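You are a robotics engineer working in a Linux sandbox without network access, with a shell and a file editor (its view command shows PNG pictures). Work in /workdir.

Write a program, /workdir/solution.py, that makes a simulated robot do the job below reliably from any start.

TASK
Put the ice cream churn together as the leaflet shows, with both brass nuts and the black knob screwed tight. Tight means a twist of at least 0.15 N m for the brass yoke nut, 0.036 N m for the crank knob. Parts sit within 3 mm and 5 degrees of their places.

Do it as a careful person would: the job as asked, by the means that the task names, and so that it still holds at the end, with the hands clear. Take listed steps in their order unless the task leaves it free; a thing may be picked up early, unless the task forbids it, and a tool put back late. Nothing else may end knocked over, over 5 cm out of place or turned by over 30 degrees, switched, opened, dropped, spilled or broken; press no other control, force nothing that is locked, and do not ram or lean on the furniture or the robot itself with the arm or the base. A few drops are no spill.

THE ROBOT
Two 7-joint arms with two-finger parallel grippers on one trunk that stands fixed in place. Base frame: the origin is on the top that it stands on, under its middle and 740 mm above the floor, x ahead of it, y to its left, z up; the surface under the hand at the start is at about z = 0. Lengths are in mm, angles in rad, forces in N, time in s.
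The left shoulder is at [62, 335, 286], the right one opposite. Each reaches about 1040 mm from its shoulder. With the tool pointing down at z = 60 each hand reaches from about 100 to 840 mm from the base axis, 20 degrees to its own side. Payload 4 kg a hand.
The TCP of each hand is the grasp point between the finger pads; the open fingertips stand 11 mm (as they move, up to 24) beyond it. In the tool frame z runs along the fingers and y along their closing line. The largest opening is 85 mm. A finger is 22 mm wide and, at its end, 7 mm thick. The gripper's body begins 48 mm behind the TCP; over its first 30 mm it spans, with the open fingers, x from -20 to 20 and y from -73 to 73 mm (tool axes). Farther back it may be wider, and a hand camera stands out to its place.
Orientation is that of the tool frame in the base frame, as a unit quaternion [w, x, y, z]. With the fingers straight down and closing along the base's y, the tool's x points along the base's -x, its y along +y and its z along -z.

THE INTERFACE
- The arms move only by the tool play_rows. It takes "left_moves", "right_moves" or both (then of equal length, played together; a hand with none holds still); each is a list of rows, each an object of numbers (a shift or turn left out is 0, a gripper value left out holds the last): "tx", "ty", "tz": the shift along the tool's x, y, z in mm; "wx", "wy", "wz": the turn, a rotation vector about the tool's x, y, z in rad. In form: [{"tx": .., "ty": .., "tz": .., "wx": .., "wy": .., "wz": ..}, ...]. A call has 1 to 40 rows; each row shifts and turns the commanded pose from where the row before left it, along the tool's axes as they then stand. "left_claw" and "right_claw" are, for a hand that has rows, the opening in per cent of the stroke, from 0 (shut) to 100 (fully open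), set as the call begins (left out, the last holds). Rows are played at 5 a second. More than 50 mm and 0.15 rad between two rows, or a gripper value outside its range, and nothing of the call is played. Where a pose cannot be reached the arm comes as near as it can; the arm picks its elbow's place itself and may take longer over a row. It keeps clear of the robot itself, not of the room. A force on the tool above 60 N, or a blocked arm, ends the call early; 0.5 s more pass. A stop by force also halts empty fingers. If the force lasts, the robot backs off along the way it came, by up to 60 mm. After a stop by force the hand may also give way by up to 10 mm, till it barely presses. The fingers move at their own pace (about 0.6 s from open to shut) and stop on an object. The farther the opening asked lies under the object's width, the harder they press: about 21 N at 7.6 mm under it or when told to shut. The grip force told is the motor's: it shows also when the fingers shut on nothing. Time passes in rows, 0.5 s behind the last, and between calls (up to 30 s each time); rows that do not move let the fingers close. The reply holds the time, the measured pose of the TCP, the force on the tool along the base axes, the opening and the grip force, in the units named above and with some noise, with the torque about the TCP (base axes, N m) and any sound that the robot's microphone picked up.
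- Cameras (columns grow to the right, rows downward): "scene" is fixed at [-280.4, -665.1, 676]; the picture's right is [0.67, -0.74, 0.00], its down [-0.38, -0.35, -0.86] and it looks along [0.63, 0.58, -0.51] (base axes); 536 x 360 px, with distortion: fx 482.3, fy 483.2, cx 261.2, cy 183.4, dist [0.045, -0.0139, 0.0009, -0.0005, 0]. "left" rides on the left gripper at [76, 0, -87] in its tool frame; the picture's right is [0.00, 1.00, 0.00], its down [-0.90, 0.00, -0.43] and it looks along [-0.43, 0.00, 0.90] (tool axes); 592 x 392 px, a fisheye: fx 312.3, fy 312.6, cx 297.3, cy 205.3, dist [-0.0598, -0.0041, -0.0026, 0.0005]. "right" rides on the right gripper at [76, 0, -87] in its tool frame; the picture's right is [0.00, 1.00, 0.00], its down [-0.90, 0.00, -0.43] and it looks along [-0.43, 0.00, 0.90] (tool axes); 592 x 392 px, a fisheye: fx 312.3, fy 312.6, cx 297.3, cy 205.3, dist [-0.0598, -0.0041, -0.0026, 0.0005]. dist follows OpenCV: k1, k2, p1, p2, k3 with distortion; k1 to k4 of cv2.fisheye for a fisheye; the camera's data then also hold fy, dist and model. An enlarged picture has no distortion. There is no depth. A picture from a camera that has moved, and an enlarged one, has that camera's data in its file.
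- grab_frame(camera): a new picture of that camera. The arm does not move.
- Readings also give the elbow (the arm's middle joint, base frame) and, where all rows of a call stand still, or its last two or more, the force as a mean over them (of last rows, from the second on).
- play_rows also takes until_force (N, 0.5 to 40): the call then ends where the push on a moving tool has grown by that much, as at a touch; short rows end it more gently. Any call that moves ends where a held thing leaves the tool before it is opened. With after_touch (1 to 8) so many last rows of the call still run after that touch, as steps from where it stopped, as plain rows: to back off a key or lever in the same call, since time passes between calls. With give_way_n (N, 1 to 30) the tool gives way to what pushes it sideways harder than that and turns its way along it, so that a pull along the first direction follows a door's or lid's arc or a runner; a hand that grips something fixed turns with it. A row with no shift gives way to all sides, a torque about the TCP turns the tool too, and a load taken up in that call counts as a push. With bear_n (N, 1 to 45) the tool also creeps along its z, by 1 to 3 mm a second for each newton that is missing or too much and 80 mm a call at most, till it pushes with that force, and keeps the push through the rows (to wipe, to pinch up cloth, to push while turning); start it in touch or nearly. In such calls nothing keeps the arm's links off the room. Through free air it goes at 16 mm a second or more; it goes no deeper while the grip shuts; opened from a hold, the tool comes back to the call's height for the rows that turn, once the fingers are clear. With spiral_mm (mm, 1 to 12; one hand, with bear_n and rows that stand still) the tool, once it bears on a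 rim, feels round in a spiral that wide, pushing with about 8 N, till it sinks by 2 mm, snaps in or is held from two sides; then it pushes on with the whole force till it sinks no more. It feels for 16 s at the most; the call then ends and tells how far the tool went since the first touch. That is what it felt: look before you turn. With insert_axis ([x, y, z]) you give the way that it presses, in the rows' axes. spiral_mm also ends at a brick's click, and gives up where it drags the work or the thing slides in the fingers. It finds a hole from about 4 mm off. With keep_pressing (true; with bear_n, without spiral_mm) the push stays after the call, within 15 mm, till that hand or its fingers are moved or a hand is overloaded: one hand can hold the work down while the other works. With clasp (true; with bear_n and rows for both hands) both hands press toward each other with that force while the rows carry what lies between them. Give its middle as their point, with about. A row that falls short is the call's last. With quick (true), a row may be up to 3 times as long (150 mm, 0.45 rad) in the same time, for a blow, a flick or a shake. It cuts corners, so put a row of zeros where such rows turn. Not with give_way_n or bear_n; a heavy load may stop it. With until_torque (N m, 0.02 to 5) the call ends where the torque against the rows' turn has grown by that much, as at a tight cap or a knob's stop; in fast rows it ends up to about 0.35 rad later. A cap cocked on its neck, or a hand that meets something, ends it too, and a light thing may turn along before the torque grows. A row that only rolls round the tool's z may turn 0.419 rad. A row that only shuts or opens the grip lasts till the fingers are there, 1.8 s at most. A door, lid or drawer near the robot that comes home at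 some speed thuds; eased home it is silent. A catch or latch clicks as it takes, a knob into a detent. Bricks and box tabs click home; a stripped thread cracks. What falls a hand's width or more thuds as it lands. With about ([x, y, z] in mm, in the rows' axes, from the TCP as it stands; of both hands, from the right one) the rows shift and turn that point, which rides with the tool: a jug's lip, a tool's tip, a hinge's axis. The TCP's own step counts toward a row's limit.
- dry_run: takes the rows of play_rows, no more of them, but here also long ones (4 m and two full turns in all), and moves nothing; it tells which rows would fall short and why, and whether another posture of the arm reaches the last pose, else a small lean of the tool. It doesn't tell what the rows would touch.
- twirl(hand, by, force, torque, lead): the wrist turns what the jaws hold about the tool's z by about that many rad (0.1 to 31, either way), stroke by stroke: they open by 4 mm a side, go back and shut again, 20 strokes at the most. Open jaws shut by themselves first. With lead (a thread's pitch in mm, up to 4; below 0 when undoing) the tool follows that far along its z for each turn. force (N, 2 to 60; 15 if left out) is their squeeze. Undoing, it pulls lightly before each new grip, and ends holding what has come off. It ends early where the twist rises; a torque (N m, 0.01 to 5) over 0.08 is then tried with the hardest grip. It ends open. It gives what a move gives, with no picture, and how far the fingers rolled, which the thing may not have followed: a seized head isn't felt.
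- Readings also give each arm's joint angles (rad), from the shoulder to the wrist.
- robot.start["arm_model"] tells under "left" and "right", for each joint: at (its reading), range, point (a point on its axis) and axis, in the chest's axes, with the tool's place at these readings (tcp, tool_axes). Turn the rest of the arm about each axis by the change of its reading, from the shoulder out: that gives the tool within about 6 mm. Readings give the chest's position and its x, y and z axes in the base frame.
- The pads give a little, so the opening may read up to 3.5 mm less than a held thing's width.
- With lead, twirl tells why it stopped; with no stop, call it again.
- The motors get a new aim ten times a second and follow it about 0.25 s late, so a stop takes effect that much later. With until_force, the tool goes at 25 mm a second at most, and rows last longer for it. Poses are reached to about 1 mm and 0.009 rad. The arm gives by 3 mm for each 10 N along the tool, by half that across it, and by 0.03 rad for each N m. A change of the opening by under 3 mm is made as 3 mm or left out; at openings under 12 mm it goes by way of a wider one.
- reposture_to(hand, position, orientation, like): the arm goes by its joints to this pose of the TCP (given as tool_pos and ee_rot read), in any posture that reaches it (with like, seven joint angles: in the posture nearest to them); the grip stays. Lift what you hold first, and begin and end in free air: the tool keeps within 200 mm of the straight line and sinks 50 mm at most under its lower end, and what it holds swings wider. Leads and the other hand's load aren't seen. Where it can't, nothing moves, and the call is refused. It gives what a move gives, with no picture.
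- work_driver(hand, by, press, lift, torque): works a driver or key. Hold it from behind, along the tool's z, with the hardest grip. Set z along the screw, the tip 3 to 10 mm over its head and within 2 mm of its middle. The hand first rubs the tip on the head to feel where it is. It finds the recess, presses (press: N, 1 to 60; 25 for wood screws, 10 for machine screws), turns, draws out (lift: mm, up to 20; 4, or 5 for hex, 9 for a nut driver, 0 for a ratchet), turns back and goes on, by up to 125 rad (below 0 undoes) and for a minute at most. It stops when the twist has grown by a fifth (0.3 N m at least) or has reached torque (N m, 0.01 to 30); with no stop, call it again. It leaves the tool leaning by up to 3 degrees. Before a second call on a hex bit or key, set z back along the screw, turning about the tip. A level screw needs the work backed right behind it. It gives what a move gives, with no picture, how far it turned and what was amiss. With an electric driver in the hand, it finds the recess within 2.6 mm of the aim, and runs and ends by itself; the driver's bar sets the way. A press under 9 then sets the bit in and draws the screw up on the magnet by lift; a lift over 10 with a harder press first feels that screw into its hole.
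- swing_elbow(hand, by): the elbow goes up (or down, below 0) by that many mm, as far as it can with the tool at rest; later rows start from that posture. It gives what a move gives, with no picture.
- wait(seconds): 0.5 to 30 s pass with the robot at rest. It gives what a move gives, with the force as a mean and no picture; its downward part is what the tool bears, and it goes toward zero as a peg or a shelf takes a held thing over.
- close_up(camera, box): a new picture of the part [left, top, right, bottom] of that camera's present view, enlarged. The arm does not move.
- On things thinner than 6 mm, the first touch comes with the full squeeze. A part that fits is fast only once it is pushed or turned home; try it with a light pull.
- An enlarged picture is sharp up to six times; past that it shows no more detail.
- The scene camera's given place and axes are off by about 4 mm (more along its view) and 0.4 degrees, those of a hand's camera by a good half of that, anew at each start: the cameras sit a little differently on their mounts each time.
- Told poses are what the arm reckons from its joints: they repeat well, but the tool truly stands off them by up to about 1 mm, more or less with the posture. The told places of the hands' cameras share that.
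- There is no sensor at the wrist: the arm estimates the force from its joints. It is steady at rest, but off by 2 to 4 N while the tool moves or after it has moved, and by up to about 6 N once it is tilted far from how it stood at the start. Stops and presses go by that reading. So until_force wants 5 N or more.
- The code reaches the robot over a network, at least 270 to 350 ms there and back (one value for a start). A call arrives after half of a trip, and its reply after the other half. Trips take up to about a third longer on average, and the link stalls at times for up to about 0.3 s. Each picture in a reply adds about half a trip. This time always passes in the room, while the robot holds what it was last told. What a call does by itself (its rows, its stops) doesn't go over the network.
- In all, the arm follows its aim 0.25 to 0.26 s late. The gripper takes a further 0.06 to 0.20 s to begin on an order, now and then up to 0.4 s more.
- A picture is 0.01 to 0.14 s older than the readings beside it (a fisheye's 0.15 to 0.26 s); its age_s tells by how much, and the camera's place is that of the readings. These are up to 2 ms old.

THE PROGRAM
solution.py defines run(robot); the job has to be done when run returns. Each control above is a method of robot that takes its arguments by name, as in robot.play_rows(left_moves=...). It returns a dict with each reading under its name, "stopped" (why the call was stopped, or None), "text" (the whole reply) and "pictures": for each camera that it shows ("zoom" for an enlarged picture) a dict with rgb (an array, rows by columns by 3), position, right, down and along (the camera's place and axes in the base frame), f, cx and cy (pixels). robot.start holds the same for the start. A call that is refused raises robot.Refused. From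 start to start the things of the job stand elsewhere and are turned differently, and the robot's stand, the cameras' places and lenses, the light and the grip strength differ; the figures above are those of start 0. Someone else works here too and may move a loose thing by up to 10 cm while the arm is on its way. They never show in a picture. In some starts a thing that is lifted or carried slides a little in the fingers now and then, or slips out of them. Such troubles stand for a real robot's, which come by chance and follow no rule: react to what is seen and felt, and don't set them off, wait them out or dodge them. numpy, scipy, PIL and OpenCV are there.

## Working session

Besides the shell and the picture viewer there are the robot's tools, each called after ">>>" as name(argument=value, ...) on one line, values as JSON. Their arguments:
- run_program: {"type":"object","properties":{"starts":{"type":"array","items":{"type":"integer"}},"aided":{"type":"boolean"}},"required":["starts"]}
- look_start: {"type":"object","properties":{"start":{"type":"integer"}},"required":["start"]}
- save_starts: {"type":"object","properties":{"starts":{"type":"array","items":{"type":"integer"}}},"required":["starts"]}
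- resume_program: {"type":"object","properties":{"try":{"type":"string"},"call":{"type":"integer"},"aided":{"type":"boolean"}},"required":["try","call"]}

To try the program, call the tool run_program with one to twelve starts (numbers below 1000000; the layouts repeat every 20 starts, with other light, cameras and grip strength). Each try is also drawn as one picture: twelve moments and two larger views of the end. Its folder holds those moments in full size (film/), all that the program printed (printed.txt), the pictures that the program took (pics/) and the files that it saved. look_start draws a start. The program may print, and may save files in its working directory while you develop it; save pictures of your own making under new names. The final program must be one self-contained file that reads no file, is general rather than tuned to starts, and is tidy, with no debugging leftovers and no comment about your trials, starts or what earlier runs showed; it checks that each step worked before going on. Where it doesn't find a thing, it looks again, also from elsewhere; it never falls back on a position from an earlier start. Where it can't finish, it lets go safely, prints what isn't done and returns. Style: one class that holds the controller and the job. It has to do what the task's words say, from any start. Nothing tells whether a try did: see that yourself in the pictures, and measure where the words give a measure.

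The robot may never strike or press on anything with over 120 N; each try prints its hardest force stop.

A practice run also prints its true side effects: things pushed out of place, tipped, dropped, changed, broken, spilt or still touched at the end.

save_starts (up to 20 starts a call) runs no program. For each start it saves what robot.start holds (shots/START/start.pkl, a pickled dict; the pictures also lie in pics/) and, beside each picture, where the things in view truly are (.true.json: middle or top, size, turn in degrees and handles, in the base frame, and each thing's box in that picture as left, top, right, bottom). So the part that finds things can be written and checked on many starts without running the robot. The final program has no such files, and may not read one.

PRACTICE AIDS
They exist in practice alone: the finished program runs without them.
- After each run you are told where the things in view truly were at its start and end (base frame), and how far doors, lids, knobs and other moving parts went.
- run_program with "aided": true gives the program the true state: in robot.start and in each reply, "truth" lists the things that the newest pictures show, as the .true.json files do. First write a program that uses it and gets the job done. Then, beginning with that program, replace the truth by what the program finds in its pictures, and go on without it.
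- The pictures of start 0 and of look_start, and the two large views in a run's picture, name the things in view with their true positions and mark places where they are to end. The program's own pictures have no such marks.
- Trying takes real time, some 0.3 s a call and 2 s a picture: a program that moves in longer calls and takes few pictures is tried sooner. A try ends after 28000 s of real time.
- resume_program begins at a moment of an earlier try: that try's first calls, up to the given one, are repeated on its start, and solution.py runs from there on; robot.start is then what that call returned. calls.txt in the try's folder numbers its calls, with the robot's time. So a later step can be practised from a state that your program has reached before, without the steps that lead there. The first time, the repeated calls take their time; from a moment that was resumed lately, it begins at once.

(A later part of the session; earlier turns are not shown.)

```bash
cd /workdir; wc -l src/*.py; ls runs | tail -20
```

```text
  241 src/a_geom.py
  163 src/b_parts.py
  160 src/c_fit.py
  154 src/cs_search.py
   78 src/d_arm.py
  165 src/e_plan.py
  859 src/f_job.py
 1820 total
029_start11
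030_start1
030_start10
030_start11
030_start12
030_start17
030_start9
031_start12
032_start12
033_start12
034_start12
035_start14
035_start15
035_start16
035_start18
035_start19
035_start9
036_start9
037_start12
038_start12
```

```bash
cd /workdir; cat src/f_job.py
```

```text
# ---------------------------------------------------------------- the job

ORDER = ("can", "dasher", "cover", "yoke", *NUTS, "crank", "knob")

# For each part: the height of its foot when it is put in place, and when it first meets the churn.
SEATS = {"can": (14, 144), "dasher": (18, 144), "cover": (116, 183), "yoke": (124, 164),
         NUTS[0]: (136, 144), NUTS[1]: (136, 144), "crank": (159, 183), "knob": (175.3, 183)}
SCREWED_DOWN = {NUTS[0]: 129.5, NUTS[1]: 129.5, "knob": 171.2}
LEVEL_DOUBT = (0.003, 0.003, 0.1, 3, 3, 0.7)
ALL_ROUND = np.arange(0, 360, 30) * DEG
FINE = (2, 1.2, 0.7, 0.4, 0.25, 0.25)


class ChurnBuilder:
    """Drives the robot and does the job. A step that goes wrong raises RuntimeError and is tried anew."""

    def __init__(self, robot):
        self.robot, self.state = robot, robot.start
        self.arms, self.cameras = {}, {}
        for hand in HANDS:
            picture = robot.start["pictures"][hand]
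            self.arms[hand] = arm_layout(robot.start["arm_model"][hand], robot.start["chest position"])
            self.cameras[hand] = Record(lens=make_view(picture, None), offset=np.eye(4),
                                        mount=inverse(self.tool(hand)) @ told_pose(picture))
        self.things = catalogue()
        self.pillars = robot_shape([arm.shoulder for arm in self.arms.values()]).cloud
        self.stud, self.stud_sides = stud_shape(), {}
        self.mounted, self.offered = set(), set()
        self.load = self.holder = None
        self.parked = set()
        self.surveys = 0

    # ------------------------------------------------------------ the arms

    def call(self, name, **arguments):
        reply = getattr(self.robot, name)(**arguments)
        if "clock" in reply:
            self.state = reply
        return reply

    def tool(self, hand):
        w, x, y, z = self.state[hand + "_ee_rot"]
        return frame(*Rotation.from_quat([x, y, z, w]).as_matrix().T, self.state[hand + "_tool_pos"])

    def opening(self, hand):
        return self.state[hand + "_gripper_width"]

    def joints(self, hand):
        return np.array(self.state[hand + "_joint angles"])

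    def carries(self, hand):
        return self.load is not None and self.load.hand == hand

    def free_hands(self):
        return [hand for hand in HANDS if not self.carries(hand) and hand != self.holder]

    def play(self, hand, rows, opening=None, **options):
        """Plays rows. Tells whether a touch ended them."""
        if opening is not None:
            options[hand + "_claw"] = float(np.clip(100 * opening / WIDE_OPEN, 0, 100))
        self.parked.discard(hand)
        for first in range(0, len(rows), 40):
            reply = self.call("play_rows", **{hand + "_moves": rows[first:first + 40]}, **options)
            short = "out of reach" in reply["text"]
            if reply["stopped"] or short:
                break
        self.check_load(hand, reply["stopped"])
        if short or reply["stopped"] and not options.keys() & {"until_force", "bear_n"}:
            raise RuntimeError(f"the {hand} arm stopped short: {reply['stopped'] or 'out of reach'}")
        return bool(reply["stopped"])

    def check_load(self, hand, stopped):
        if self.carries(hand):
            if stopped:
                self.call("wait", seconds=0.5)
            if self.opening(hand) < self.load.site.width - 5:
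                name, self.load = self.load.name, None
                raise RuntimeError(f"the {name} slipped out of the fingers")

    def move(self, hand, *goals, step=45, **options):
        """Goes in straight lines through the goals."""
        poses = [self.tool(hand)]
        for goal in goals:
            if not np.allclose(goal, poses[-1], atol=1e-3):
                poses += between(poses[-1], goal, step)
        return len(poses) > 1 and self.play(hand, rows_through(poses), **options)

    def roll(self, hand, angle, **options):
        count = int(abs(angle) / 0.41) + 1
        self.play(hand, [{"wz": float(angle / count)}] * count, **options)

    def set_fingers(self, hand, opening):
        self.play(hand, [{}], opening)

    def feel_down(self, hand, *goals):
        """Goes slowly through the goals, on a way that should be free."""
        if self.move(hand, *goals, until_force=12):
            self.move(hand, shift(0, 0, 8) @ self.tool(hand))
            raise RuntimeError(f"the {hand} hand met something on its way")

    def others(self, *skipped):
        """The things whose places are known, but for the boards and those skipped."""
        return [(item.body, item.pose, 0.5) for name, item in self.things.items()
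                if item.pose is not None and name not in (*BOARDS, *skipped)]

    def boards(self):
        return [self.things[name].pose for name in BOARDS if self.things[name].pose is not None]

    def scene(self, *skipped, extra=()):
        clouds = [apply(pose, body.cloud) for body, pose, _ in self.others(*skipped)]
        cloud = np.vstack([self.pillars, *extra, *clouds])
        return Record(cloud=cloud, columns=cloud.T.astype(np.float32, "C"), tree=cKDTree(cloud), boards=self.boards())

    def cargo(self, name, held):
        cloud = self.things[name].body.cloud
        return apply(held, cloud[::len(cloud) // 400 + 1])

    def effort(self, hand, tools):
        """What it costs a hand to go to each of these poses."""
        tools = np.asarray(tools)
        swing = np.array([angle_between(self.tool(hand), tool) for tool in tools])
        far = np.abs(tools[:, 1, 3] - self.arms[hand].shoulder[1]) / 400
        return strain(self.arms[hand], tools) + 0.15 * swing + far + 0.7 * (hand in self.parked)

    def can_follow(self, hand, poses):
        rows = rows_through([self.tool(hand), *poses])
        return "would fall short" not in self.call("dry_run", **{hand + "_moves": rows})["text"]

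    def travel(self, plan, may_swing=True):
        """Takes a hand up, across and down to the plan's goal, if from there it can go on through
        the poses that the plan holds under `then`, and up again."""
        hand, scene = plan.hand, self.scene()
        load = self.cargo(self.load.name, self.load.held) if self.carries(hand) else None
        width = self.opening(hand) if plan.opening is None else plan.opening
        exits = ways_out(scene, self.tool(hand), self.opening(hand), load)[1]
        room, entries = ways_out(scene, plan.goal, width, load)
        if room < -1:
            return False
        onward = [*plan.then, *(shift(0, 0, 80) @ pose for pose in plan.then[-1:])]

        def winding(path):
            roll = sum(row["wz"] for row in rows_through(path))
            return max(abs(self.joints(hand)[6] + self.arms[hand].senses[6] * roll), 2) + 0.1 * abs(roll)

        for out, back in product(exits, entries):
            paths = [way_across(scene, out[-1], back[-1], width, load, long_way) for long_way in (False, True)]
            for path in sorted(filter(None, paths), key=winding):
                if self.can_follow(hand, [*out[1:], *path[:-1:3], path[-1], *back[::-1], *onward]):
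                    self.move(hand, *out, path[0], step=25)
                    self.move(hand, *path[1:], opening=plan.opening, step=45 if load is None else 23)
                    return self.descend(plan, back)
        up, over = (raised(paths[-1][-1], CEILING + 120, width, load) for paths in (exits, entries))
        return (may_swing and self.swing(hand, [*exits[-1], up], [over, *entries[-1][::-1], *onward])
                and self.descend(plan, entries[-1]))

    def descend(self, plan, way_out):
        """Follows a way out backwards, feeling for anything in the way."""
        self.move(plan.hand, way_out[-1])
        if plan.opening is not None and abs(self.opening(plan.hand) - plan.opening) > 2.5:
            self.set_fingers(plan.hand, plan.opening)
        if not np.allclose(way_out[-1], plan.goal):
            self.feel_down(plan.hand, *way_out[-2::-1])
        return True

    def swing(self, hand, rise, path):
        """Lifts a hand, and takes it by its joints to the start of a path, in a posture that suits all of that."""
        joints, room = postures(self.arms[hand], path)
        room = room.min(0) * (np.abs(np.diff(joints, axis=0)).max((0, 2)) < 3)
        if room.max() <= 0 or not self.can_follow(hand, rise[1:]):
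            return False
        self.move(hand, *rise, step=25)
        change = np.abs(joints[0] - self.joints(hand)).sum(-1)
        like = joints[0, (0.1 * change - 4 * np.minimum(room, 0.5) + 100 * (room <= 0)).argmin()]
        return self.reposture(hand, path[0], like) and self.can_follow(hand, path[1:])

    def reposture(self, hand, goal, like):
        x, y, z, w = Rotation.from_matrix(goal[:3, :3]).as_quat().tolist()
        try:
            self.call("reposture_to", hand=hand, position=goal[:3, 3].tolist(), orientation=[w, x, y, z],
                      like=like.tolist())
        except self.robot.Refused:
            return False
        self.check_load(hand, self.state["stopped"])
        return norm(self.tool(hand)[:3, 3] - goal[:3, 3]) < 5

    def park(self, hand):
        """Takes a hand out of the way, to its own side, and there unwinds the arm's rolling joints."""
        if hand in self.parked or hand == self.holder:
            return
        side = np.sign(self.arms[hand].shoulder[1])
        for place, yaw in product(((300, 560, 390), (420, 520, 420)), (-150, 150, 90, -90)):
            goal = pointing_down(np.multiply(place, (1, side, 1)), side * yaw * DEG)
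            if self.travel(Record(hand=hand, goal=goal, then=(), opening=None if self.carries(hand) else WIDE_OPEN)):
                plain = min(postures(self.arms[hand], [goal])[0][0], key=lambda joints: norm(joints[:6:2]))
                for _ in range(3):
                    if norm((plain - self.joints(hand))[:6:2]) > 1:
                        self.reposture(hand, goal, plain)
                self.parked.add(hand)
                return
        raise RuntimeError(f"the {hand} hand finds no way aside")

    def reach_first(self, plans, tries=10):
        """Travels to the goal of the first plan that works out, with the other hand out of the way."""
        failed = []
        for _, plan in plans:
            if any(plan.hand == other.hand and angle_between(plan.goal, other.goal) < 0.4
                   and norm(plan.goal[:3, 3] - other.goal[:3, 3]) < 130 for other in failed):
                continue
            self.park(HANDS[plan.hand == HANDS[0]])
            if self.travel(plan, may_swing=not self.carries(plan.hand)):
                return plan
            failed.append(plan)
            if len(failed) == tries:
                break
        for plan in failed:
            if self.carries(plan.hand) and self.travel(plan):
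                return plan
        return None

    # ------------------------------------------------------------ looking

    def picture(self, hand, centre, radius=None, settle=True):
        """A hand camera's enlarged view of a ball, or a wide one round its centre."""
        if settle:
            self.call("wait", seconds=0.5)
        camera, tool = self.cameras[hand], self.tool(hand)
        camera.lens.pose = tool @ camera.mount @ camera.offset
        size = np.array(camera.lens.image.shape[1::-1])
        half = 135
        if radius is not None:
            span = np.arcsin(min(1, radius / norm(centre - camera.lens.pose[:3, 3])))
            half = np.clip(camera.lens.focal[0] * span, 50, 170)
        middle = np.clip(project(camera.lens, np.array([centre], float))[0], half, size - half)
        box = [int(edge) for edge in (*(middle - half), *(middle + half))]
        picture = self.call("close_up", camera=hand, box=box)["pictures"]["zoom"]
        fingers = hand_shape(hand_boxes(self.opening(hand))[:5])
        view = make_view(picture, told_pose(picture) @ camera.offset, [(fingers, tool, 0.5)])
        view.told, view.hand = told_pose(picture), hand
        return view

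    def face(self, eye, target, hands=None, yaws=range(0, 360, 30)):
        """Brings the camera of a free hand to the eye point, facing the target. Gives that hand."""
        scene, options = self.scene(), []
        sight = unit(np.subtract(target, eye))
        for hand in hands or self.free_hands():
            for yaw, pitch in product(yaws, (-15, 0, 15, 30, 45)):
                tool = pointing_down((0, 0, 0), yaw * DEG, pitch * DEG)
                x, y, z = sight @ tool[:3, :3]
                ahead, aside = np.arctan2(-x, z) / DEG, np.arcsin(y) / DEG
                if 0 < ahead < 33 and abs(aside) < 20:
                    tool[:3, 3] = eye - apply(tool, self.cameras[hand].mount[:3, 3])
                    cost = (abs(ahead - 16) + abs(aside)) / 35 + abs(pitch) / 60 + self.effort(hand, [tool])[0]
                    options.append((cost, Record(hand=hand, goal=tool, then=(), opening=WIDE_OPEN)))
        plans = cheapest_first(options, lambda plan: crowding(clearance(scene, plan.goal, WIDE_OPEN) - 5))
        plan = self.reach_first(plans, 4)
        return plan and plan.hand

    def survey(self):
        """Wide views of the whole table, from other places each time."""
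        rows = ((300, 440), (480, 230), (350, 560))[self.surveys % 3]
        self.surveys += 1
        views = []
        for k, y in enumerate(range(-380, 541, 80)):
            spot = np.array([rows[k % 2], y, 0.0])
            if hand := self.face(spot + 448 * Z, spot):
                views.append(self.picture(hand, spot))
        if len(views) < 2:
            raise RuntimeError("the hands cannot get a view of the table")
        return views

    def set_up(self):
        """Finds the pail, learns from it how the cameras sit, and finds everything else."""
        self.clear_hands()
        views = self.survey()
        self.take_stock(views, ("pail", "leaflet"))
        pail = self.things["pail"]
        if pail.pose is None:
            raise RuntimeError("the pail is not to be seen")
        for hand in sorted(HANDS, key=self.parked.__contains__):
            centre, round_views = apply(pail.pose, (0, 0, 100)), []
            for yaw in (45, 135, 225, 315):
                if self.face(centre - 76 * compass(yaw * DEG) + 265 * Z, centre, [hand], [yaw]):
                    round_views.append(self.picture(hand, centre, 115))
            pose, offset = calibrate(pail.body, with_lugs(pail.pose, round_views), round_views)
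            if len(round_views) < 3 or agreement(pail.body, pose, round_views)[0] < 0.6:
                raise RuntimeError("the pail is not where it was")
            self.cameras[hand].offset = offset
            self.note("pail", pose)
        for view in views:
            view.pose = view.told @ self.cameras[view.hand].offset
        self.things["leaflet"].pose = None
        self.take_stock(views, list(self.things)[1:])

    def loose_things(self):
        return [name for name in self.things if name not in self.mounted and not (self.load and self.load.name == name)]
< truncated lines 296-580 >
...ings["can" if name in ("dasher", "cover") else "dasher"].pose
        place = apply(support, Z * (108 if name in ("dasher", "cover") else DASHER_TOP - 8))
        return upright((*place[:2], height), heading(support)), turns

    def seat_plans(self, hand, name, site, held, scene):
        seat, turns = self.seat(name)
        tools = [seat @ turn(Z * angle) @ inverse(held) for angle in turns]
        hover = shift(0, 0, SEATS[name][1] + 20 - SEATS[name][0])
        costs = self.effort(hand, tools) + strain(self.arms[hand], [hover @ tool for tool in tools])
        cargo, opening = self.cargo(name, held), site.width + SPARE
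        options = [(cost, Record(hand=hand, goal=hover @ tool, opening=None, turn=angle,
                                 then=[hover @ tool @ shift(0, 45, 0), hover @ tool @ shift(0, -45, 0), tool]))
                   for cost, tool, angle in zip(costs, tools, turns)]
        return cheapest_first(options, lambda plan: crowding(min(
            *(clearance(scene, pose, site.width, cargo) for pose in plan.then[:2]),
            *(clearance(scene, plan.then[2] @ shift(0, 0, back), opening) for back in (0, -RUN_UP)))))

    def sight_seat(self, name):
        """Measures, past the load, what it goes on to. Gives its seat and where it first engages."""
        hand, hover = self.load.hand, self.tool(self.load.hand)
        supports = {"can": ["pail"], "dasher": ["can"], "cover": ["can", "dasher"], "yoke": ["pail", "dasher"],
                    "crank": ["dasher"], "knob": ["dasher"]}.get(name, [])
        height, radius = {"can": (110, 115), "dasher": (122, 60), "cover": (150, 55), "yoke": (135, 115),
                          "crank": (170, 24), "knob": (175, 24)}.get(name, (138, 24))
        centre, views = np.array([*self.seat(name)[0][:2, 3], height]), []
        for side in (45, -45):
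            self.move(hand, hover @ shift(0, side, 0))
            views.append(self.picture(hand, centre, radius))
            views[-1].blockers.append((self.things[name].body, self.tool(hand) @ self.load.held, 1.5))
        self.move(hand, hover)
        scores = []
        for support in supports:
            item, others = self.things[support], self.others(support)
            starts = [item.pose @ turn(Z * spin * DEG) for spin in ((0, 22, -22, 45) if name == "crank" else (0,))]
            doubt = (0.01, 0.01, 0.2, 3, 3, 0.7) if support == "dasher" else LEVEL_DOUBT
            pose, score = best_fit(item.body, starts, views, doubt, others)
            scores.append(score)
            if score > 0.3:
                self.note(support, pose)
        seat = self.seat(name)[0]
        if name in NUTS:
            others = self.others("pail")
            stud = fit(self.stud, upright(seat[:3, 3] * (1, 1, 0)), views, (0.002, 0.002, 0.01, 2, 2, 1), others)
            scores.append(agreement(self.stud, stud, views, others)[0])
            seat[:2, 3] = apply(stud, Z * STUD_TOP)[:2]
        if scores[0] < 0.3:
            self.take_stock(self.survey(), self.loose_things())
            raise RuntimeError(f"the place for the {name} is not where it was")
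        entry = apply(self.things["dasher"].pose, Z * DASHER_TOP) if name in ("cover", "yoke") else seat[:3, 3]
        return seat, entry

    def insert(self, name):
        """Brings the load to its seat on the churn and lets go of it there."""
        load = self.load
        plan = self.reach_first(self.seat_plans(load.hand, name, load.site, load.held, self.scene()))
        if plan is None:
            self.set_down()
            raise RuntimeError(f"the {name} cannot be mounted in this grip")
        hand, (height, meets) = load.hand, SEATS[name]
        self.offered.add(name)
        seat, entry = self.sight_seat(name)
        seat = seat @ turn(Z * plan.turn)

        def tool_at(place, z):
            return upright((*place[:2], z), heading(seat)) @ inverse(load.held)

        for _ in range(3):
            change = self.look_in_hand()
            self.move(hand, tool_at(entry, meets + 16))
            if change < 4:
                break
        touched = self.move(hand, tool_at(entry, meets - 6), tool_at(seat[:3, 3], (height + meets) / 2 + 3 * (meets - height > 20)),
                            tool_at(seat[:3, 3], height - 6), until_force=7)
        if touched and self.load_height() > height + 3:
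            down = (-Z @ self.tool(hand)[:3, :3]).tolist()
            self.play(hand, [{}] * 2, bear_n=6, spiral_mm=3, insert_axis=down)
            if self.load_height() > height + 3:
                self.move(hand, shift(0, 0, height - 6 - self.load_height()) @ self.tool(hand), until_force=7)
        if not touched or abs(self.load_height() - height) > 3.5:
            self.move(hand, shift(0, 0, meets + 20 - self.load_height()) @ self.tool(hand), step=25)
            self.set_down()
            raise RuntimeError(f"the {name} did not go home")
        self.let_go(hand, load.site.width + SPARE)
        self.things[name].pose = seat
        self.mounted.add(name)

    def load_height(self):
        return (self.tool(self.load.hand) @ self.load.held)[2, 3]

    def in_place(self, name):
        """Whether a part, as last measured, sits where it belongs."""
        pose = inverse(self.things["pail"].pose) @ self.things[name].pose
        off = norm(pose[:2, 3] - (self.stud_sides.get(name, 0) * STUD_X, 0))
        low, high = SCREWED_DOWN.get(name, SEATS[name][0]), SEATS[name][0]
        slack, slant = {"can": (2.2, 3), "dasher": (5, 4), "yoke": (3, 3)}.get(name, (4, 10))
        if name == "yoke":
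            off = max(off, STUD_X * abs(pose[1, 0]))
        return off < slack and lean(pose) < slant * DEG and low - 3.5 < pose[2, 3] < high + 3.5

    def mount(self, name):
        """One attempt to get a part into its place; it ends with the part seen there."""
        for _ in range(5):
            if self.load is None:
                self.locate(name)
                if name in NUTS and name not in self.stud_sides:
                    nearer = np.sign(apply(inverse(self.things["pail"].pose), self.things[name].pose[:3, 3])[0])
                    self.stud_sides[name] = -sum(self.stud_sides.values()) or nearer
                if self.in_place(name):
                    self.mounted.add(name)
                    return
                if not self.pick(name):
                    self.set_down()
                    continue
            self.insert(name)
        raise RuntimeError(f"the {name} does not stay in its place")

    # ------------------------------------------------------------ screwing

    def stand_over(self, place, yaws, sweeps, opening, scene, hands=HANDS):
        """Brings a hand upright to the place, at a yaw from which it can roll through one of the sweeps."""
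        options = []
        for hand, yaw, (rank, sweep) in product(hands, yaws, enumerate(sweeps)):
            tool = pointing_down(place, yaw)
            arc = [tool @ turn(Z * angle) for angle in np.linspace(0, sweep, int(abs(sweep) / 0.6) + 2)[1:]]
            joints, room = postures(self.arms[hand], [tool, *arc])
            smooth = np.abs(np.diff(joints, axis=0)).max((0, 2)) < 3
            cramped = max(0, 0.45 - (room.min(0) * smooth).max())
            jerky = max(0, 0.5 - np.abs(joints[0, :, 1]).min())    # an upright upper arm turns unevenly
            cost = self.effort(hand, [tool])[0] + 4 * cramped + 10 * jerky + 2 * rank
            options.append((cost, Record(hand=hand, goal=tool, then=arc, opening=opening, sweep=sweep)))
        plan = self.reach_first(cheapest_first(options, lambda plan: crowding(
            min(clearance(scene, tool, opening) for tool in (plan.goal, *plan.then)))), 16)
        if plan is None:
            raise RuntimeError("no hand has room to turn there")
        return plan

    def spin_down(self, name):
        """Twists shut fingertips on a nut's top till it sinks no more: the yoke leaves no room to grip and turn."""
        top = apply(self.things[name].pose, 17 * Z)
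        plan = self.stand_over(top + Z * (fingertip(0) + 6), ALL_ROUND, (4.7, 3.1, 1.6), 0, self.scene(name))
        hand, start, turned, heights = plan.hand, plan.goal, [0.0], []
        while turned[-1] < 80 and len(heights) < 50:
            if not self.move(hand, shift(0, 0, -13) @ start, until_force=5):
                break
            heights.append(self.tool(hand)[2, 3])
            start = shift(0, 0, heights[-1] + 4 - start[2, 3]) @ start
            if turned[-1] > 12 and np.interp(turned[-1] - 12, turned, heights) < heights[-1] + 0.5:
                break
            sweep = min(plan.sweep, 2.7 - self.arms[hand].senses[6] * self.joints(hand)[6])
            self.roll(hand, sweep, bear_n=6)
            rolled = (heading(inverse(start) @ self.tool(hand)) + 0.5) % (2 * np.pi) - 0.5
            self.move(hand, start @ turn(Z * rolled))
            self.roll(hand, -rolled)
            turned.append(turned[-1] + rolled)
        self.move(hand, shift(0, 0, 15) @ start)

    def twist(self, hand, tries, start=None, **arguments):
        """Turns what is between the fingers, each time from the start pose if one is given.
        Tells whether it resisted with the torque asked twice running."""
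        stops = 0
        for _ in range(tries):
            stops = stops + 1 if "rose to the torque" in self.call("twirl", hand=hand, **arguments)["text"] else 0
            if start is not None:
                self.move(hand, start)
            if stops == 2:
                break
        return stops == 2

    def tighten_nut(self, name):
        item = self.things[name]
        for torque in (0.25, 0.23, 0.21, 0.2):
            for spin in range(3):
                if item.pose[2, 3] > SCREWED_DOWN[name] + 1.7 or (spin == 0 and torque < 0.24):
                    self.spin_down(name)
                    self.mount(name)
            place = apply(item.pose, Z * (5 + fingertip(27)))
            yaws = heading(self.things["pail"].pose) + np.array([15, 195]) * DEG
            plan = self.stand_over(place, yaws, (0.65,), 38, self.scene(name, "yoke", "pail"))
            tight = self.twist(plan.hand, 7, plan.goal, by=0.5, torque=torque, lead=1)
            self.let_go(plan.hand, 38)
            if tight:
                return
        raise RuntimeError(f"the {name} does not come tight")

    def holder_plans(self, axis):
        """Ways to lay shut fingers in the handle's path, from the side, clear of a hand that turns the knob."""
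        turner = hand_shape(hand_boxes(36), 12).cloud
        swept = [apply(pointing_down(axis + 36 * Z, yaw * DEG), turner) for yaw in range(0, 360, 20)]
        scene, options = self.scene(extra=swept), []
        for hand, side, slope, way in product(HANDS, np.arange(0, 360, 15) * DEG, (15, 25), (1, -1)):
            inward, along = -unit(compass(side) + np.tan(slope * DEG) * Z), way * np.cross(Z, compass(side))
            path = np.array([*axis[:2], 187]) + CRANK_REACH * compass(side)
            tool = frame(np.cross(along, inward), along, inward, path - (fingertip(0) - 10) * inward)
            plan = Record(hand=hand, goal=tool @ shift(0, 0, -RUN_UP), then=[tool], opening=0)
            options.append((self.effort(hand, [tool])[0], plan))
        return cheapest_first(options, lambda plan: crowding(
            min(clearance(scene, tool, 0) for tool in (plan.goal, *plan.then))))

    def tighten_knob(self):
        """One hand stops the crank's handle while the other screws the knob down."""
        knob = self.things["knob"].pose[:3, 3]
        stop = self.reach_first(self.holder_plans(knob), 16)
        if stop is None:
            raise RuntimeError("no hand can stop the crank")
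        self.feel_down(stop.hand, stop.then[0])
        self.holder = stop.hand
        try:
            plan = self.stand_over(knob + Z * (12 + fingertip(26)), ALL_ROUND, (2.0,), 36,
                                   self.scene("knob"), self.free_hands())
            tight = self.twist(plan.hand, 12, by=25, torque=0.15, lead=0.8)
            self.let_go(plan.hand, 36)
            self.park(plan.hand)
        finally:
            self.holder = None
        self.let_go(stop.hand, 0)
        if not tight:
            raise RuntimeError("the knob does not come tight")

    def tighten(self, name):
        """One attempt to screw a nut or the knob tight; it ends with the part seen screwed down."""
        self.mount(name)
        if name in NUTS:
            self.tighten_nut(name)
        else:
            self.tighten_knob()
        self.things[name].pose[2, 3] = SCREWED_DOWN[name]
        self.locate(name)
        if not self.in_place(name) or self.things[name].pose[2, 3] > SCREWED_DOWN[name] + 2.5:
            raise RuntimeError(f"the {name} is not down on its seat")

    def set_crank(self):
        """Turns the crank by its knob till it stands across the yoke, as in the leaflet."""
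        for _ in range(5):
            self.locate("crank")
            crank, knob = self.things["crank"], self.things["knob"].pose[:3, 3]
            angle = wrap(heading(crank.pose) - heading(self.things["pail"].pose) - np.pi / 2 - 1.2, np.pi) + 1.2
            if abs(angle) < 2 * DEG:
                return
            plan = self.stand_over(knob + Z * (14 + fingertip(26)), ALL_ROUND, (angle,), 34,
                                   self.scene("knob", "crank"))
            self.set_fingers(plan.hand, 0)
            self.roll(plan.hand, angle)
            crank.pose = crank.pose @ turn(-Z * angle)
            self.let_go(plan.hand, 34)
        raise RuntimeError("the crank does not stay across the yoke")

    # ------------------------------------------------------------ the whole

    def persist(self, step, *arguments, attempts=5):
        """Tries a step till it works. Tells whether it did."""
        for attempt in range(attempts):
            try:
                if attempt in (2, 4):
                    self.clear_hands()
                step(*arguments)
                return True
            except (RuntimeError, self.robot.Refused) as trouble:
                print(f"Setback: {trouble}.")
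        return False

    def clear_hands(self):
        if self.load is not None:
            self.set_down()
        for hand in HANDS:
            self.park(hand)

    def build(self):
        steps = [("find the parts", self.set_up, ())]
        for name in (*ORDER[:6], NUTS[0], *ORDER[6:]):
            screwed = name in SCREWED_DOWN
            steps.append((f"{'screw on' if screwed else 'mount'} the {name}", self.tighten if screwed else self.mount, (name,)))
        steps.append(("set the crank across the yoke", self.set_crank, ()))
        while steps and self.persist(steps[0][1], *steps[0][2]):
            print(f"Done: {steps.pop(0)[0]}.")
        self.persist(self.clear_hands, attempts=3)
        print("Not done: " + "; ".join(step[0] for step in steps) + "." if steps else "The churn is put together.")


def run(robot):
    ChurnBuilder(robot).build()
```

```bash
cd /workdir; sed -n 292,585p src/f_job.py
```

```text
        self.take_stock(views, list(self.things)[1:])

    def loose_things(self):
        return [name for name in self.things if name not in self.mounted and not (self.load and self.load.name == name)]

    def note(self, name, pose):
        """Notes a thing's pose. What is mounted goes along with a pail that has moved."""
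        item = self.things[name]
        if name == "pail":
            old = pose if item.pose is None else item.pose
            pose = upright(pose[:3, 3] * (1, 1, 0), heading(old) + wrap(heading(pose) - heading(old), np.pi))
            step = pose @ inverse(old)
            if norm(pose[:3, 3] - old[:3, 3]) + 90 * abs(heading(step)) > 3:
                for part in self.mounted:
                    self.things[part].pose = step @ self.things[part].pose
        item.pose = pose

    def still_there(self, name, views):
        """Whether the views leave no doubt that a thing is where it was, or hardly show that place."""
        item, others = self.things[name], self.others(name)
        views = [view for view in views if in_picture(view, project(view, apply(item.pose, [item.body.centre])), 30)[0]
                 and len(visible_edges(item.body, item.pose, view, others)) > 25]
        if len(views) < 2:
            return True
        if name == "pail":
            return self.follow_pail(item.pose, views)
        return best_fit(item.body, [item.pose], views, (0.05, 0.05, 0.1, 3, 3, 2) if item.grips else LEVEL_DOUBT,
                        others)[1] > 0.3

    def follow_pail(self, start, views):
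        """Notes the pail's pose if it is near this start; its lugs, or the yoke on them, tell its heading."""
        pail, yoke = self.things["pail"], self.things["yoke"].body
        loose = self.others("pail", *self.mounted)
        starts = [start, *(shift(8 * compass(angle * DEG)) @ start for angle in range(0, 360, 60))]
        pose = best_fit(pail.body, starts, views, LEVEL_DOUBT, loose)[0]
        if "yoke" in self.mounted:
            starts = [pose @ upright(Z * LUG_TOP, spin * DEG) for spin in range(0, 180, 3)]
            scores = np.array([agreement(yoke, seat, views, loose, 1.5)[0] for seat in starts])
            seat = best_fit(yoke, [starts[0], starts[scores.argmax()]], views, LEVEL_DOUBT, loose)[0]
            pose = upright(pose[:3, 3], heading(seat))
        else:
            pose = fit(pail.body, with_lugs(pose, views), views, LEVEL_DOUBT, loose)
        mounted = [(self.things[name].body, pose @ inverse(pail.pose) @ self.things[name].pose, 0.5)
                   for name in self.mounted]
        found = agreement(pail.body, pose, views, loose + mounted)[0] > 0.36
        if found:
            self.note("pail", pose)
        return found

    def take_stock(self, views, names):
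        """Searches the views for those of the things that are not where they were. Gives these."""
        gone = [name for name in names if self.things[name].pose is None or not self.still_there(name, views)]
        volume = edge_volume(views) if gone else None
        for name in set(gone) - {"pail"}:
            self.things[name].pose = None
        for name in gone:
            item, others = self.things[name], self.others(name, *(self.mounted if name == "pail" else ()))
            if name in BOARDS:
                others += [(item.body, pose, 0.5) for pose in self.boards()]
            pose, score = search(volume, views, item, others, self.boards() if item.grips else ())
            if score > 0.48:
                self.note(name, pose)
                if name == "pail":
                    self.follow_pail(pose, views)
        return gone

    def look_round(self, name):
        """Close and wide views of a thing from three sides."""
        item, others = self.things[name], self.others(name)
        centre, close, wide = apply(item.pose, item.body.centre), [], []
        top = centre + Z * (apply(item.pose, item.body.corners)[:, 2].max() - centre[2])
        for side in (90, 180, 270, 0, 135, 315, 225, 45):
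            eye = centre + 75 * compass(side * DEG) + Z * max(345 - centre[2], 2.2 * item.body.radius)
            if any(hidden(body.solids, apply(inverse(pose), [top]), apply(inverse(pose), eye), 0)[0]
                   for body, pose, _ in others if name not in self.mounted):
                continue
            if hand := self.face(eye, centre):
                close.append(self.picture(hand, centre, item.body.radius + 12))
                wide.append(self.picture(hand, centre, settle=False))
            if len(close) == 3:
                break
        return close, wide

    def inspect(self, name):
        """Measures a thing's pose from close by, and sees whether its neighbours are still there.
        Tells whether it was where it was thought to be."""
        close, wide = self.look_round(name)
        if len(close) < 2:
            self.rule_out(name)
            return False
        neighbours = [other for other in self.loose_things() if other != name and self.things[other].pose is not None
                      and (other == "pail" or self.things[other].grips)]
        if not all([self.still_there(other, wide) for other in neighbours]):
            self.take_stock(self.survey(), self.loose_things())
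            return False
        pose, score = self.measure(name, close)
        if score > 0.38:
            self.note(name, pose)
            if name == "can" and name not in self.mounted:
                self.find_mouth(close)
            return True
        self.rule_out(name)
        self.take_stock(wide, [name])
        return False

    def rule_out(self, name):
        item = self.things[name]
        item.ruled_out, item.pose = [item.pose, *item.ruled_out[:1]], None
        self.mounted.discard(name)

    def find_mouth(self, views):
        """Tells the can's ends apart: their outlines are alike, but the closed one looks plain."""
        can, others = self.things["can"], self.others("can")
        disc = np.vstack([circle(radius, 108, sides=24) for radius in (6, 12, 17, 21)])
        ways = sorted((can.pose, can.pose @ turn(X * np.pi, 54 * Z)), key=lambda pose: pose[0, 2] - 3 * pose[2, 2])
        for pose, other in (ways, ways[::-1]):
            if pose[2, 2] < 0.8:
                end = apply(pose, 108 * Z)
                hand = self.face(end + 220 * pose[:3, 2] + 300 * Z, end)
                views = [self.picture(hand, end, 80)] if hand else []
            contrasts = [contrast(view, apply(fit(can.body, pose, [view], (0.01, 0.01, 0.01, 2, 2, 1), others), disc), others)
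                         for view in views]
            if any(contrasts):
                can.pose = pose if max(contrasts) > 0.14 else other
                return

    def measure(self, name, views):
        """A part's pose in the views and how well it fits them; level if that fits as well."""
        item, others = self.things[name], self.others(name)
        starts = [item.pose]
        if name == "crank" and item.pose[2, 3] > LUG_TOP:
            starts = [item.pose @ turn(Z * spin * DEG) for spin in range(0, 360, 15)]
        elif name in SCREWED_DOWN and item.pose[2, 3] > LUG_TOP:
            starts += [shift(0, 0, z - item.pose[2, 3]) @ item.pose for z in (SCREWED_DOWN[name], SEATS[name][0])]
        pose, score = best_fit(item.body, starts, views, (0.15, 0.15, 0.15, 4, 4, 4), others)
        if abs(pose[2, 2]) > 0.97:
            level = turn(swing_between(pose[:3, 2], Z * pose[2, 2]), apply(pose, item.body.centre)) @ pose
            level = fit(item.body, level, views, (0.002, 0.002, 0.1, 3, 3, 3), others)
            if agreement(item.body, level, views, others)[0] > score - 0.02:
                pose = level
        foot = apply(pose, item.body.corners)[:, 2].min()
        floor = BOARD_TOP if foot > BOARD_TOP / 2 + 1 else 0
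        if abs(foot - floor) < 4 and name not in self.mounted:
            pose = shift(0, 0, floor - foot) @ pose
        return pose, score

    def locate(self, name):
        """Makes sure where a part is, searching the table and its place on the churn if need be."""
        item, try_seat = self.things[name], name in self.offered
        for attempt in range(5):
            if item.pose is None and try_seat and attempt:
                item.pose, try_seat = self.seat(name)[0], False
            elif item.pose is None:
                self.take_stock(self.survey(), self.loose_things())
            if item.pose is not None and self.inspect(name):
                item.ruled_out = []
                return
        raise RuntimeError(f"the {name} is not to be found")

    def look_in_hand(self):
        """Measures how the load sits in the fingers. Gives how far it is from what was thought, in mm."""
        load, body = self.load, self.things[self.load.name].body
        before = self.tool(load.hand) @ load.held
        view = self.picture(load.hand, apply(before, body.centre), body.radius + 8)
        tool, others = self.tool(load.hand), self.others()
        before = tool @ load.held
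        closing, axis = tool[:3, 1], before[:3, 2]
        across = unit(np.cross(closing, axis))
        pads = frame(across, closing, np.cross(across, closing), apply(tool, Z * (fingertip(load.site.width) - 8)))
        middle = apply(before, body.centre)
        best = fit(body, before, [view], doubt_about(pads, (0.015, 0.04, 0.1, 2, 0.4, 2), middle), others, FINE)
        best_score = agreement(body, best, [view], others)[0] + 0.04
        doubt = doubt_about(pads, (0.08, 0.08, 0.1, 2, 0.6, 2), middle)
        slides = [(cant, pitch, 0, 0, 0) for cant, pitch in product((0, -0.2, 0.2), (0, -0.15, 0.15, -0.3, 0.3))]
        slides += [(0, 0, 0, x, z) for x, z in product((0, -4, 4), (-8, -4, 3))] + [(0, 0, spin, 0, 0) for spin in (-0.2, 0.2)]
        for *angles, x, z in slides:
            start = pads @ shift(x, 0, z) @ turn(angles) @ inverse(pads) @ before
            pose = fit(body, start, [view], doubt, others, FINE)
            score = agreement(body, pose, [view], others)[0]
            if score > best_score:
                best, best_score = pose, score
        load.held = inverse(tool) @ best
        return norm(apply(best, body.corners) - apply(before, body.corners)).max()

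    # ------------------------------------------------------------ taking and putting

    def pick(self, name):
        """Takes hold of a part. Tells whether it can be mounted in that grip."""
        item = self.things[name]
        for hand in HANDS:
            if np.abs(self.joints(hand)[:6:2]).max() > 2:
                self.park(hand)
        plan = self.reach_first(self.pick_plans(name))
        if plan is None:
            raise RuntimeError(f"no hand can get at the {name}")
        hand, others = plan.hand, self.others(name)
        view = self.picture(hand, apply(item.pose, item.body.centre), item.body.radius + 8)
        pose = fit(item.body, item.pose, [view], (0.01, 0.01, 0.05, 2, 2, 0.4), others)
        if agreement(item.body, pose, [view], others)[0] < 0.3:
            raise RuntimeError(f"the {name} is no longer where it was")
        self.move(hand, pose @ plan.grasp.tool @ shift(0, 0, -RUN_UP + 8))
        self.feel_down(hand, pose @ plan.grasp.tool)
        self.set_fingers(hand, 0)
        if not -4.5 < self.opening(hand) - plan.grasp.site.width < 3:
            self.let_go(hand, plan.opening)
            raise RuntimeError(f"the fingers did not shut on the {name} as they should")
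        self.load = Record(hand=hand, name=name, site=plan.grasp.site, held=inverse(plan.grasp.tool), origin=pose)
        item.pose = None
        self.mounted.discard(name)
        return plan.direct

    def pick_plans(self, name):
        item, scene = self.things[name], self.scene(name)
        sides, options, seat_costs = list(approaches(item)), [], {}
        for hand in HANDS if sides else ():
            for side, effort in zip(sides, self.effort(hand, [side.tool for side in sides])):
                options.append((side.cost + effort + 9, Record(hand=hand, side=side, direct=False)))
                if side.site.last and abs(side.pitch) < 31 * DEG:
                    options.append((side.cost + effort + 4 * abs(side.pitch), Record(hand=hand, side=side, direct=True)))

        def further_cost(plan):
            grasp = plan.grasp = plan.side.grasp = plan.side.grasp or best_grasp(scene, item, plan.side)
            if grasp.cost == np.inf:
                return np.inf
            tool, held = item.pose @ grasp.tool, inverse(grasp.tool)
            plan.goal, plan.then, plan.opening = tool @ shift(0, 0, -RUN_UP), [tool], grasp.opening
            if not plan.direct:
                return grasp.cost + min((cost for cost, pose in set_down_poses(item.body, held)
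                                         if lowest(pose @ grasp.tool, grasp.site.width) > 2), default=np.inf)
            key = plan.hand, (grasp.tool if grasp.site.ways else grasp.place).tobytes()
            if key not in seat_costs:
                seat_costs[key] = next(self.seat_plans(plan.hand, name, grasp.site, held, scene), (np.inf,))[0]
            return grasp.cost + seat_costs[key]

        return cheapest_first(options, further_cost)

    def let_go(self, hand, opening):
        """Opens the fingers and draws them back."""
        if self.carries(hand):
            self.things[self.load.name].pose = self.tool(hand) @ self.load.held
            self.load = None
        self.set_fingers(hand, opening)
        self.move(hand, self.tool(hand) @ shift(0, 0, -RUN_UP), step=20)

    def set_down(self):
        """Stands the load on a free spot, upright if this grip allows, so that it can be taken anew."""
        load, item, scene = self.load, self.things[self.load.name], self.scene()
        hand, opening = load.hand, load.site.width + SPARE
        spots = np.array(list(product(range(220, 461, 40), range(-440, 481, 40), (0.0,))))
        footprint = np.vstack([circle(radius, 0, sides=12) for radius in (1, 16, min(item.body.radius, 50) + 5)])
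        floors = ground(scene.boards, spots[:, None] + footprint)
        room = cKDTree(scene.cloud[:, :2]).query(spots[:, :2])[0]
        free = (np.ptp(floors, axis=1) == 0) & (room > 60)
        options = []

        def plan_for(tool):
            return Record(hand=hand, goal=shift(0, 0, 25) @ tool, then=[tool, tool @ shift(0, 0, -RUN_UP)], opening=None)

        for cost, pose in set_down_poses(item.body, load.held):
            for spot, floor, gap in zip(spots[free], floors[free, 0], room[free]):
                spot = spot + Z * floor
                again = min(strain(arm, [pointing_down(spot + 40 * Z, np.pi)])[0] for arm in self.arms.values())
                tools = [upright(spot, yaw * DEG) @ pose @ inverse(load.held) for yaw in range(0, 360, 30)]
                handy = max(0, 130 - gap) / 40 + again + norm(spot[:2] - self.tool(hand)[:2, 3]) / 400
                efforts = self.effort(hand, tools)
                options += [(cost + handy + effort, plan_for(tool)) for tool, effort in zip(tools, efforts)]
        cargo = self.cargo(load.name, load.held)
        plans = cheapest_first(options, lambda plan: crowding(min(
            clearance(scene, plan.goal, opening, cargo), *(clearance(scene, tool, opening) for tool in plan.then)) - 10))
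        plan = self.reach_first(plans, 24) or self.reach_first([(0, plan_for(load.origin @ inverse(load.held)))])
        if plan is None:
            raise RuntimeError(f"there is no place to put the {load.name} down")
        wanted = plan.then[0] @ load.held
        self.look_in_hand()
        tool = wanted @ inverse(load.held)
        self.move(hand, shift(0, 0, 15) @ tool)
        self.move(hand, shift(0, 0, -6) @ tool, until_force=5)
        self.let_go(hand, opening)
        item.pose = wanted

    def seat(self, name):
        """The pose in which a part goes in, and the turns about its axis that do as well."""
        pail, height = self.things["pail"].pose, SEATS[name][0]
        turns = np.arange(0, 360, {"yoke": 180, "crank": 90}.get(name, 15)) * DEG
        if name in NUTS:
            return pail @ shift(self.stud_sides[name] * STUD_X, 0, height), turns
        if name in ("can", "yoke"):
            return pail @ shift(0, 0, height), turns
        support = self.things["can" if name in ("dasher", "cover") else "dasher"].pose
        place = apply(support, Z * (108 if name in ("dasher", "cover") else DASHER_TOP - 8))
        return upright((*place[:2], height), heading(support)), turns

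    def seat_plans(self, hand, name, site, held, scene):
        seat, turns = self.seat(name)
```

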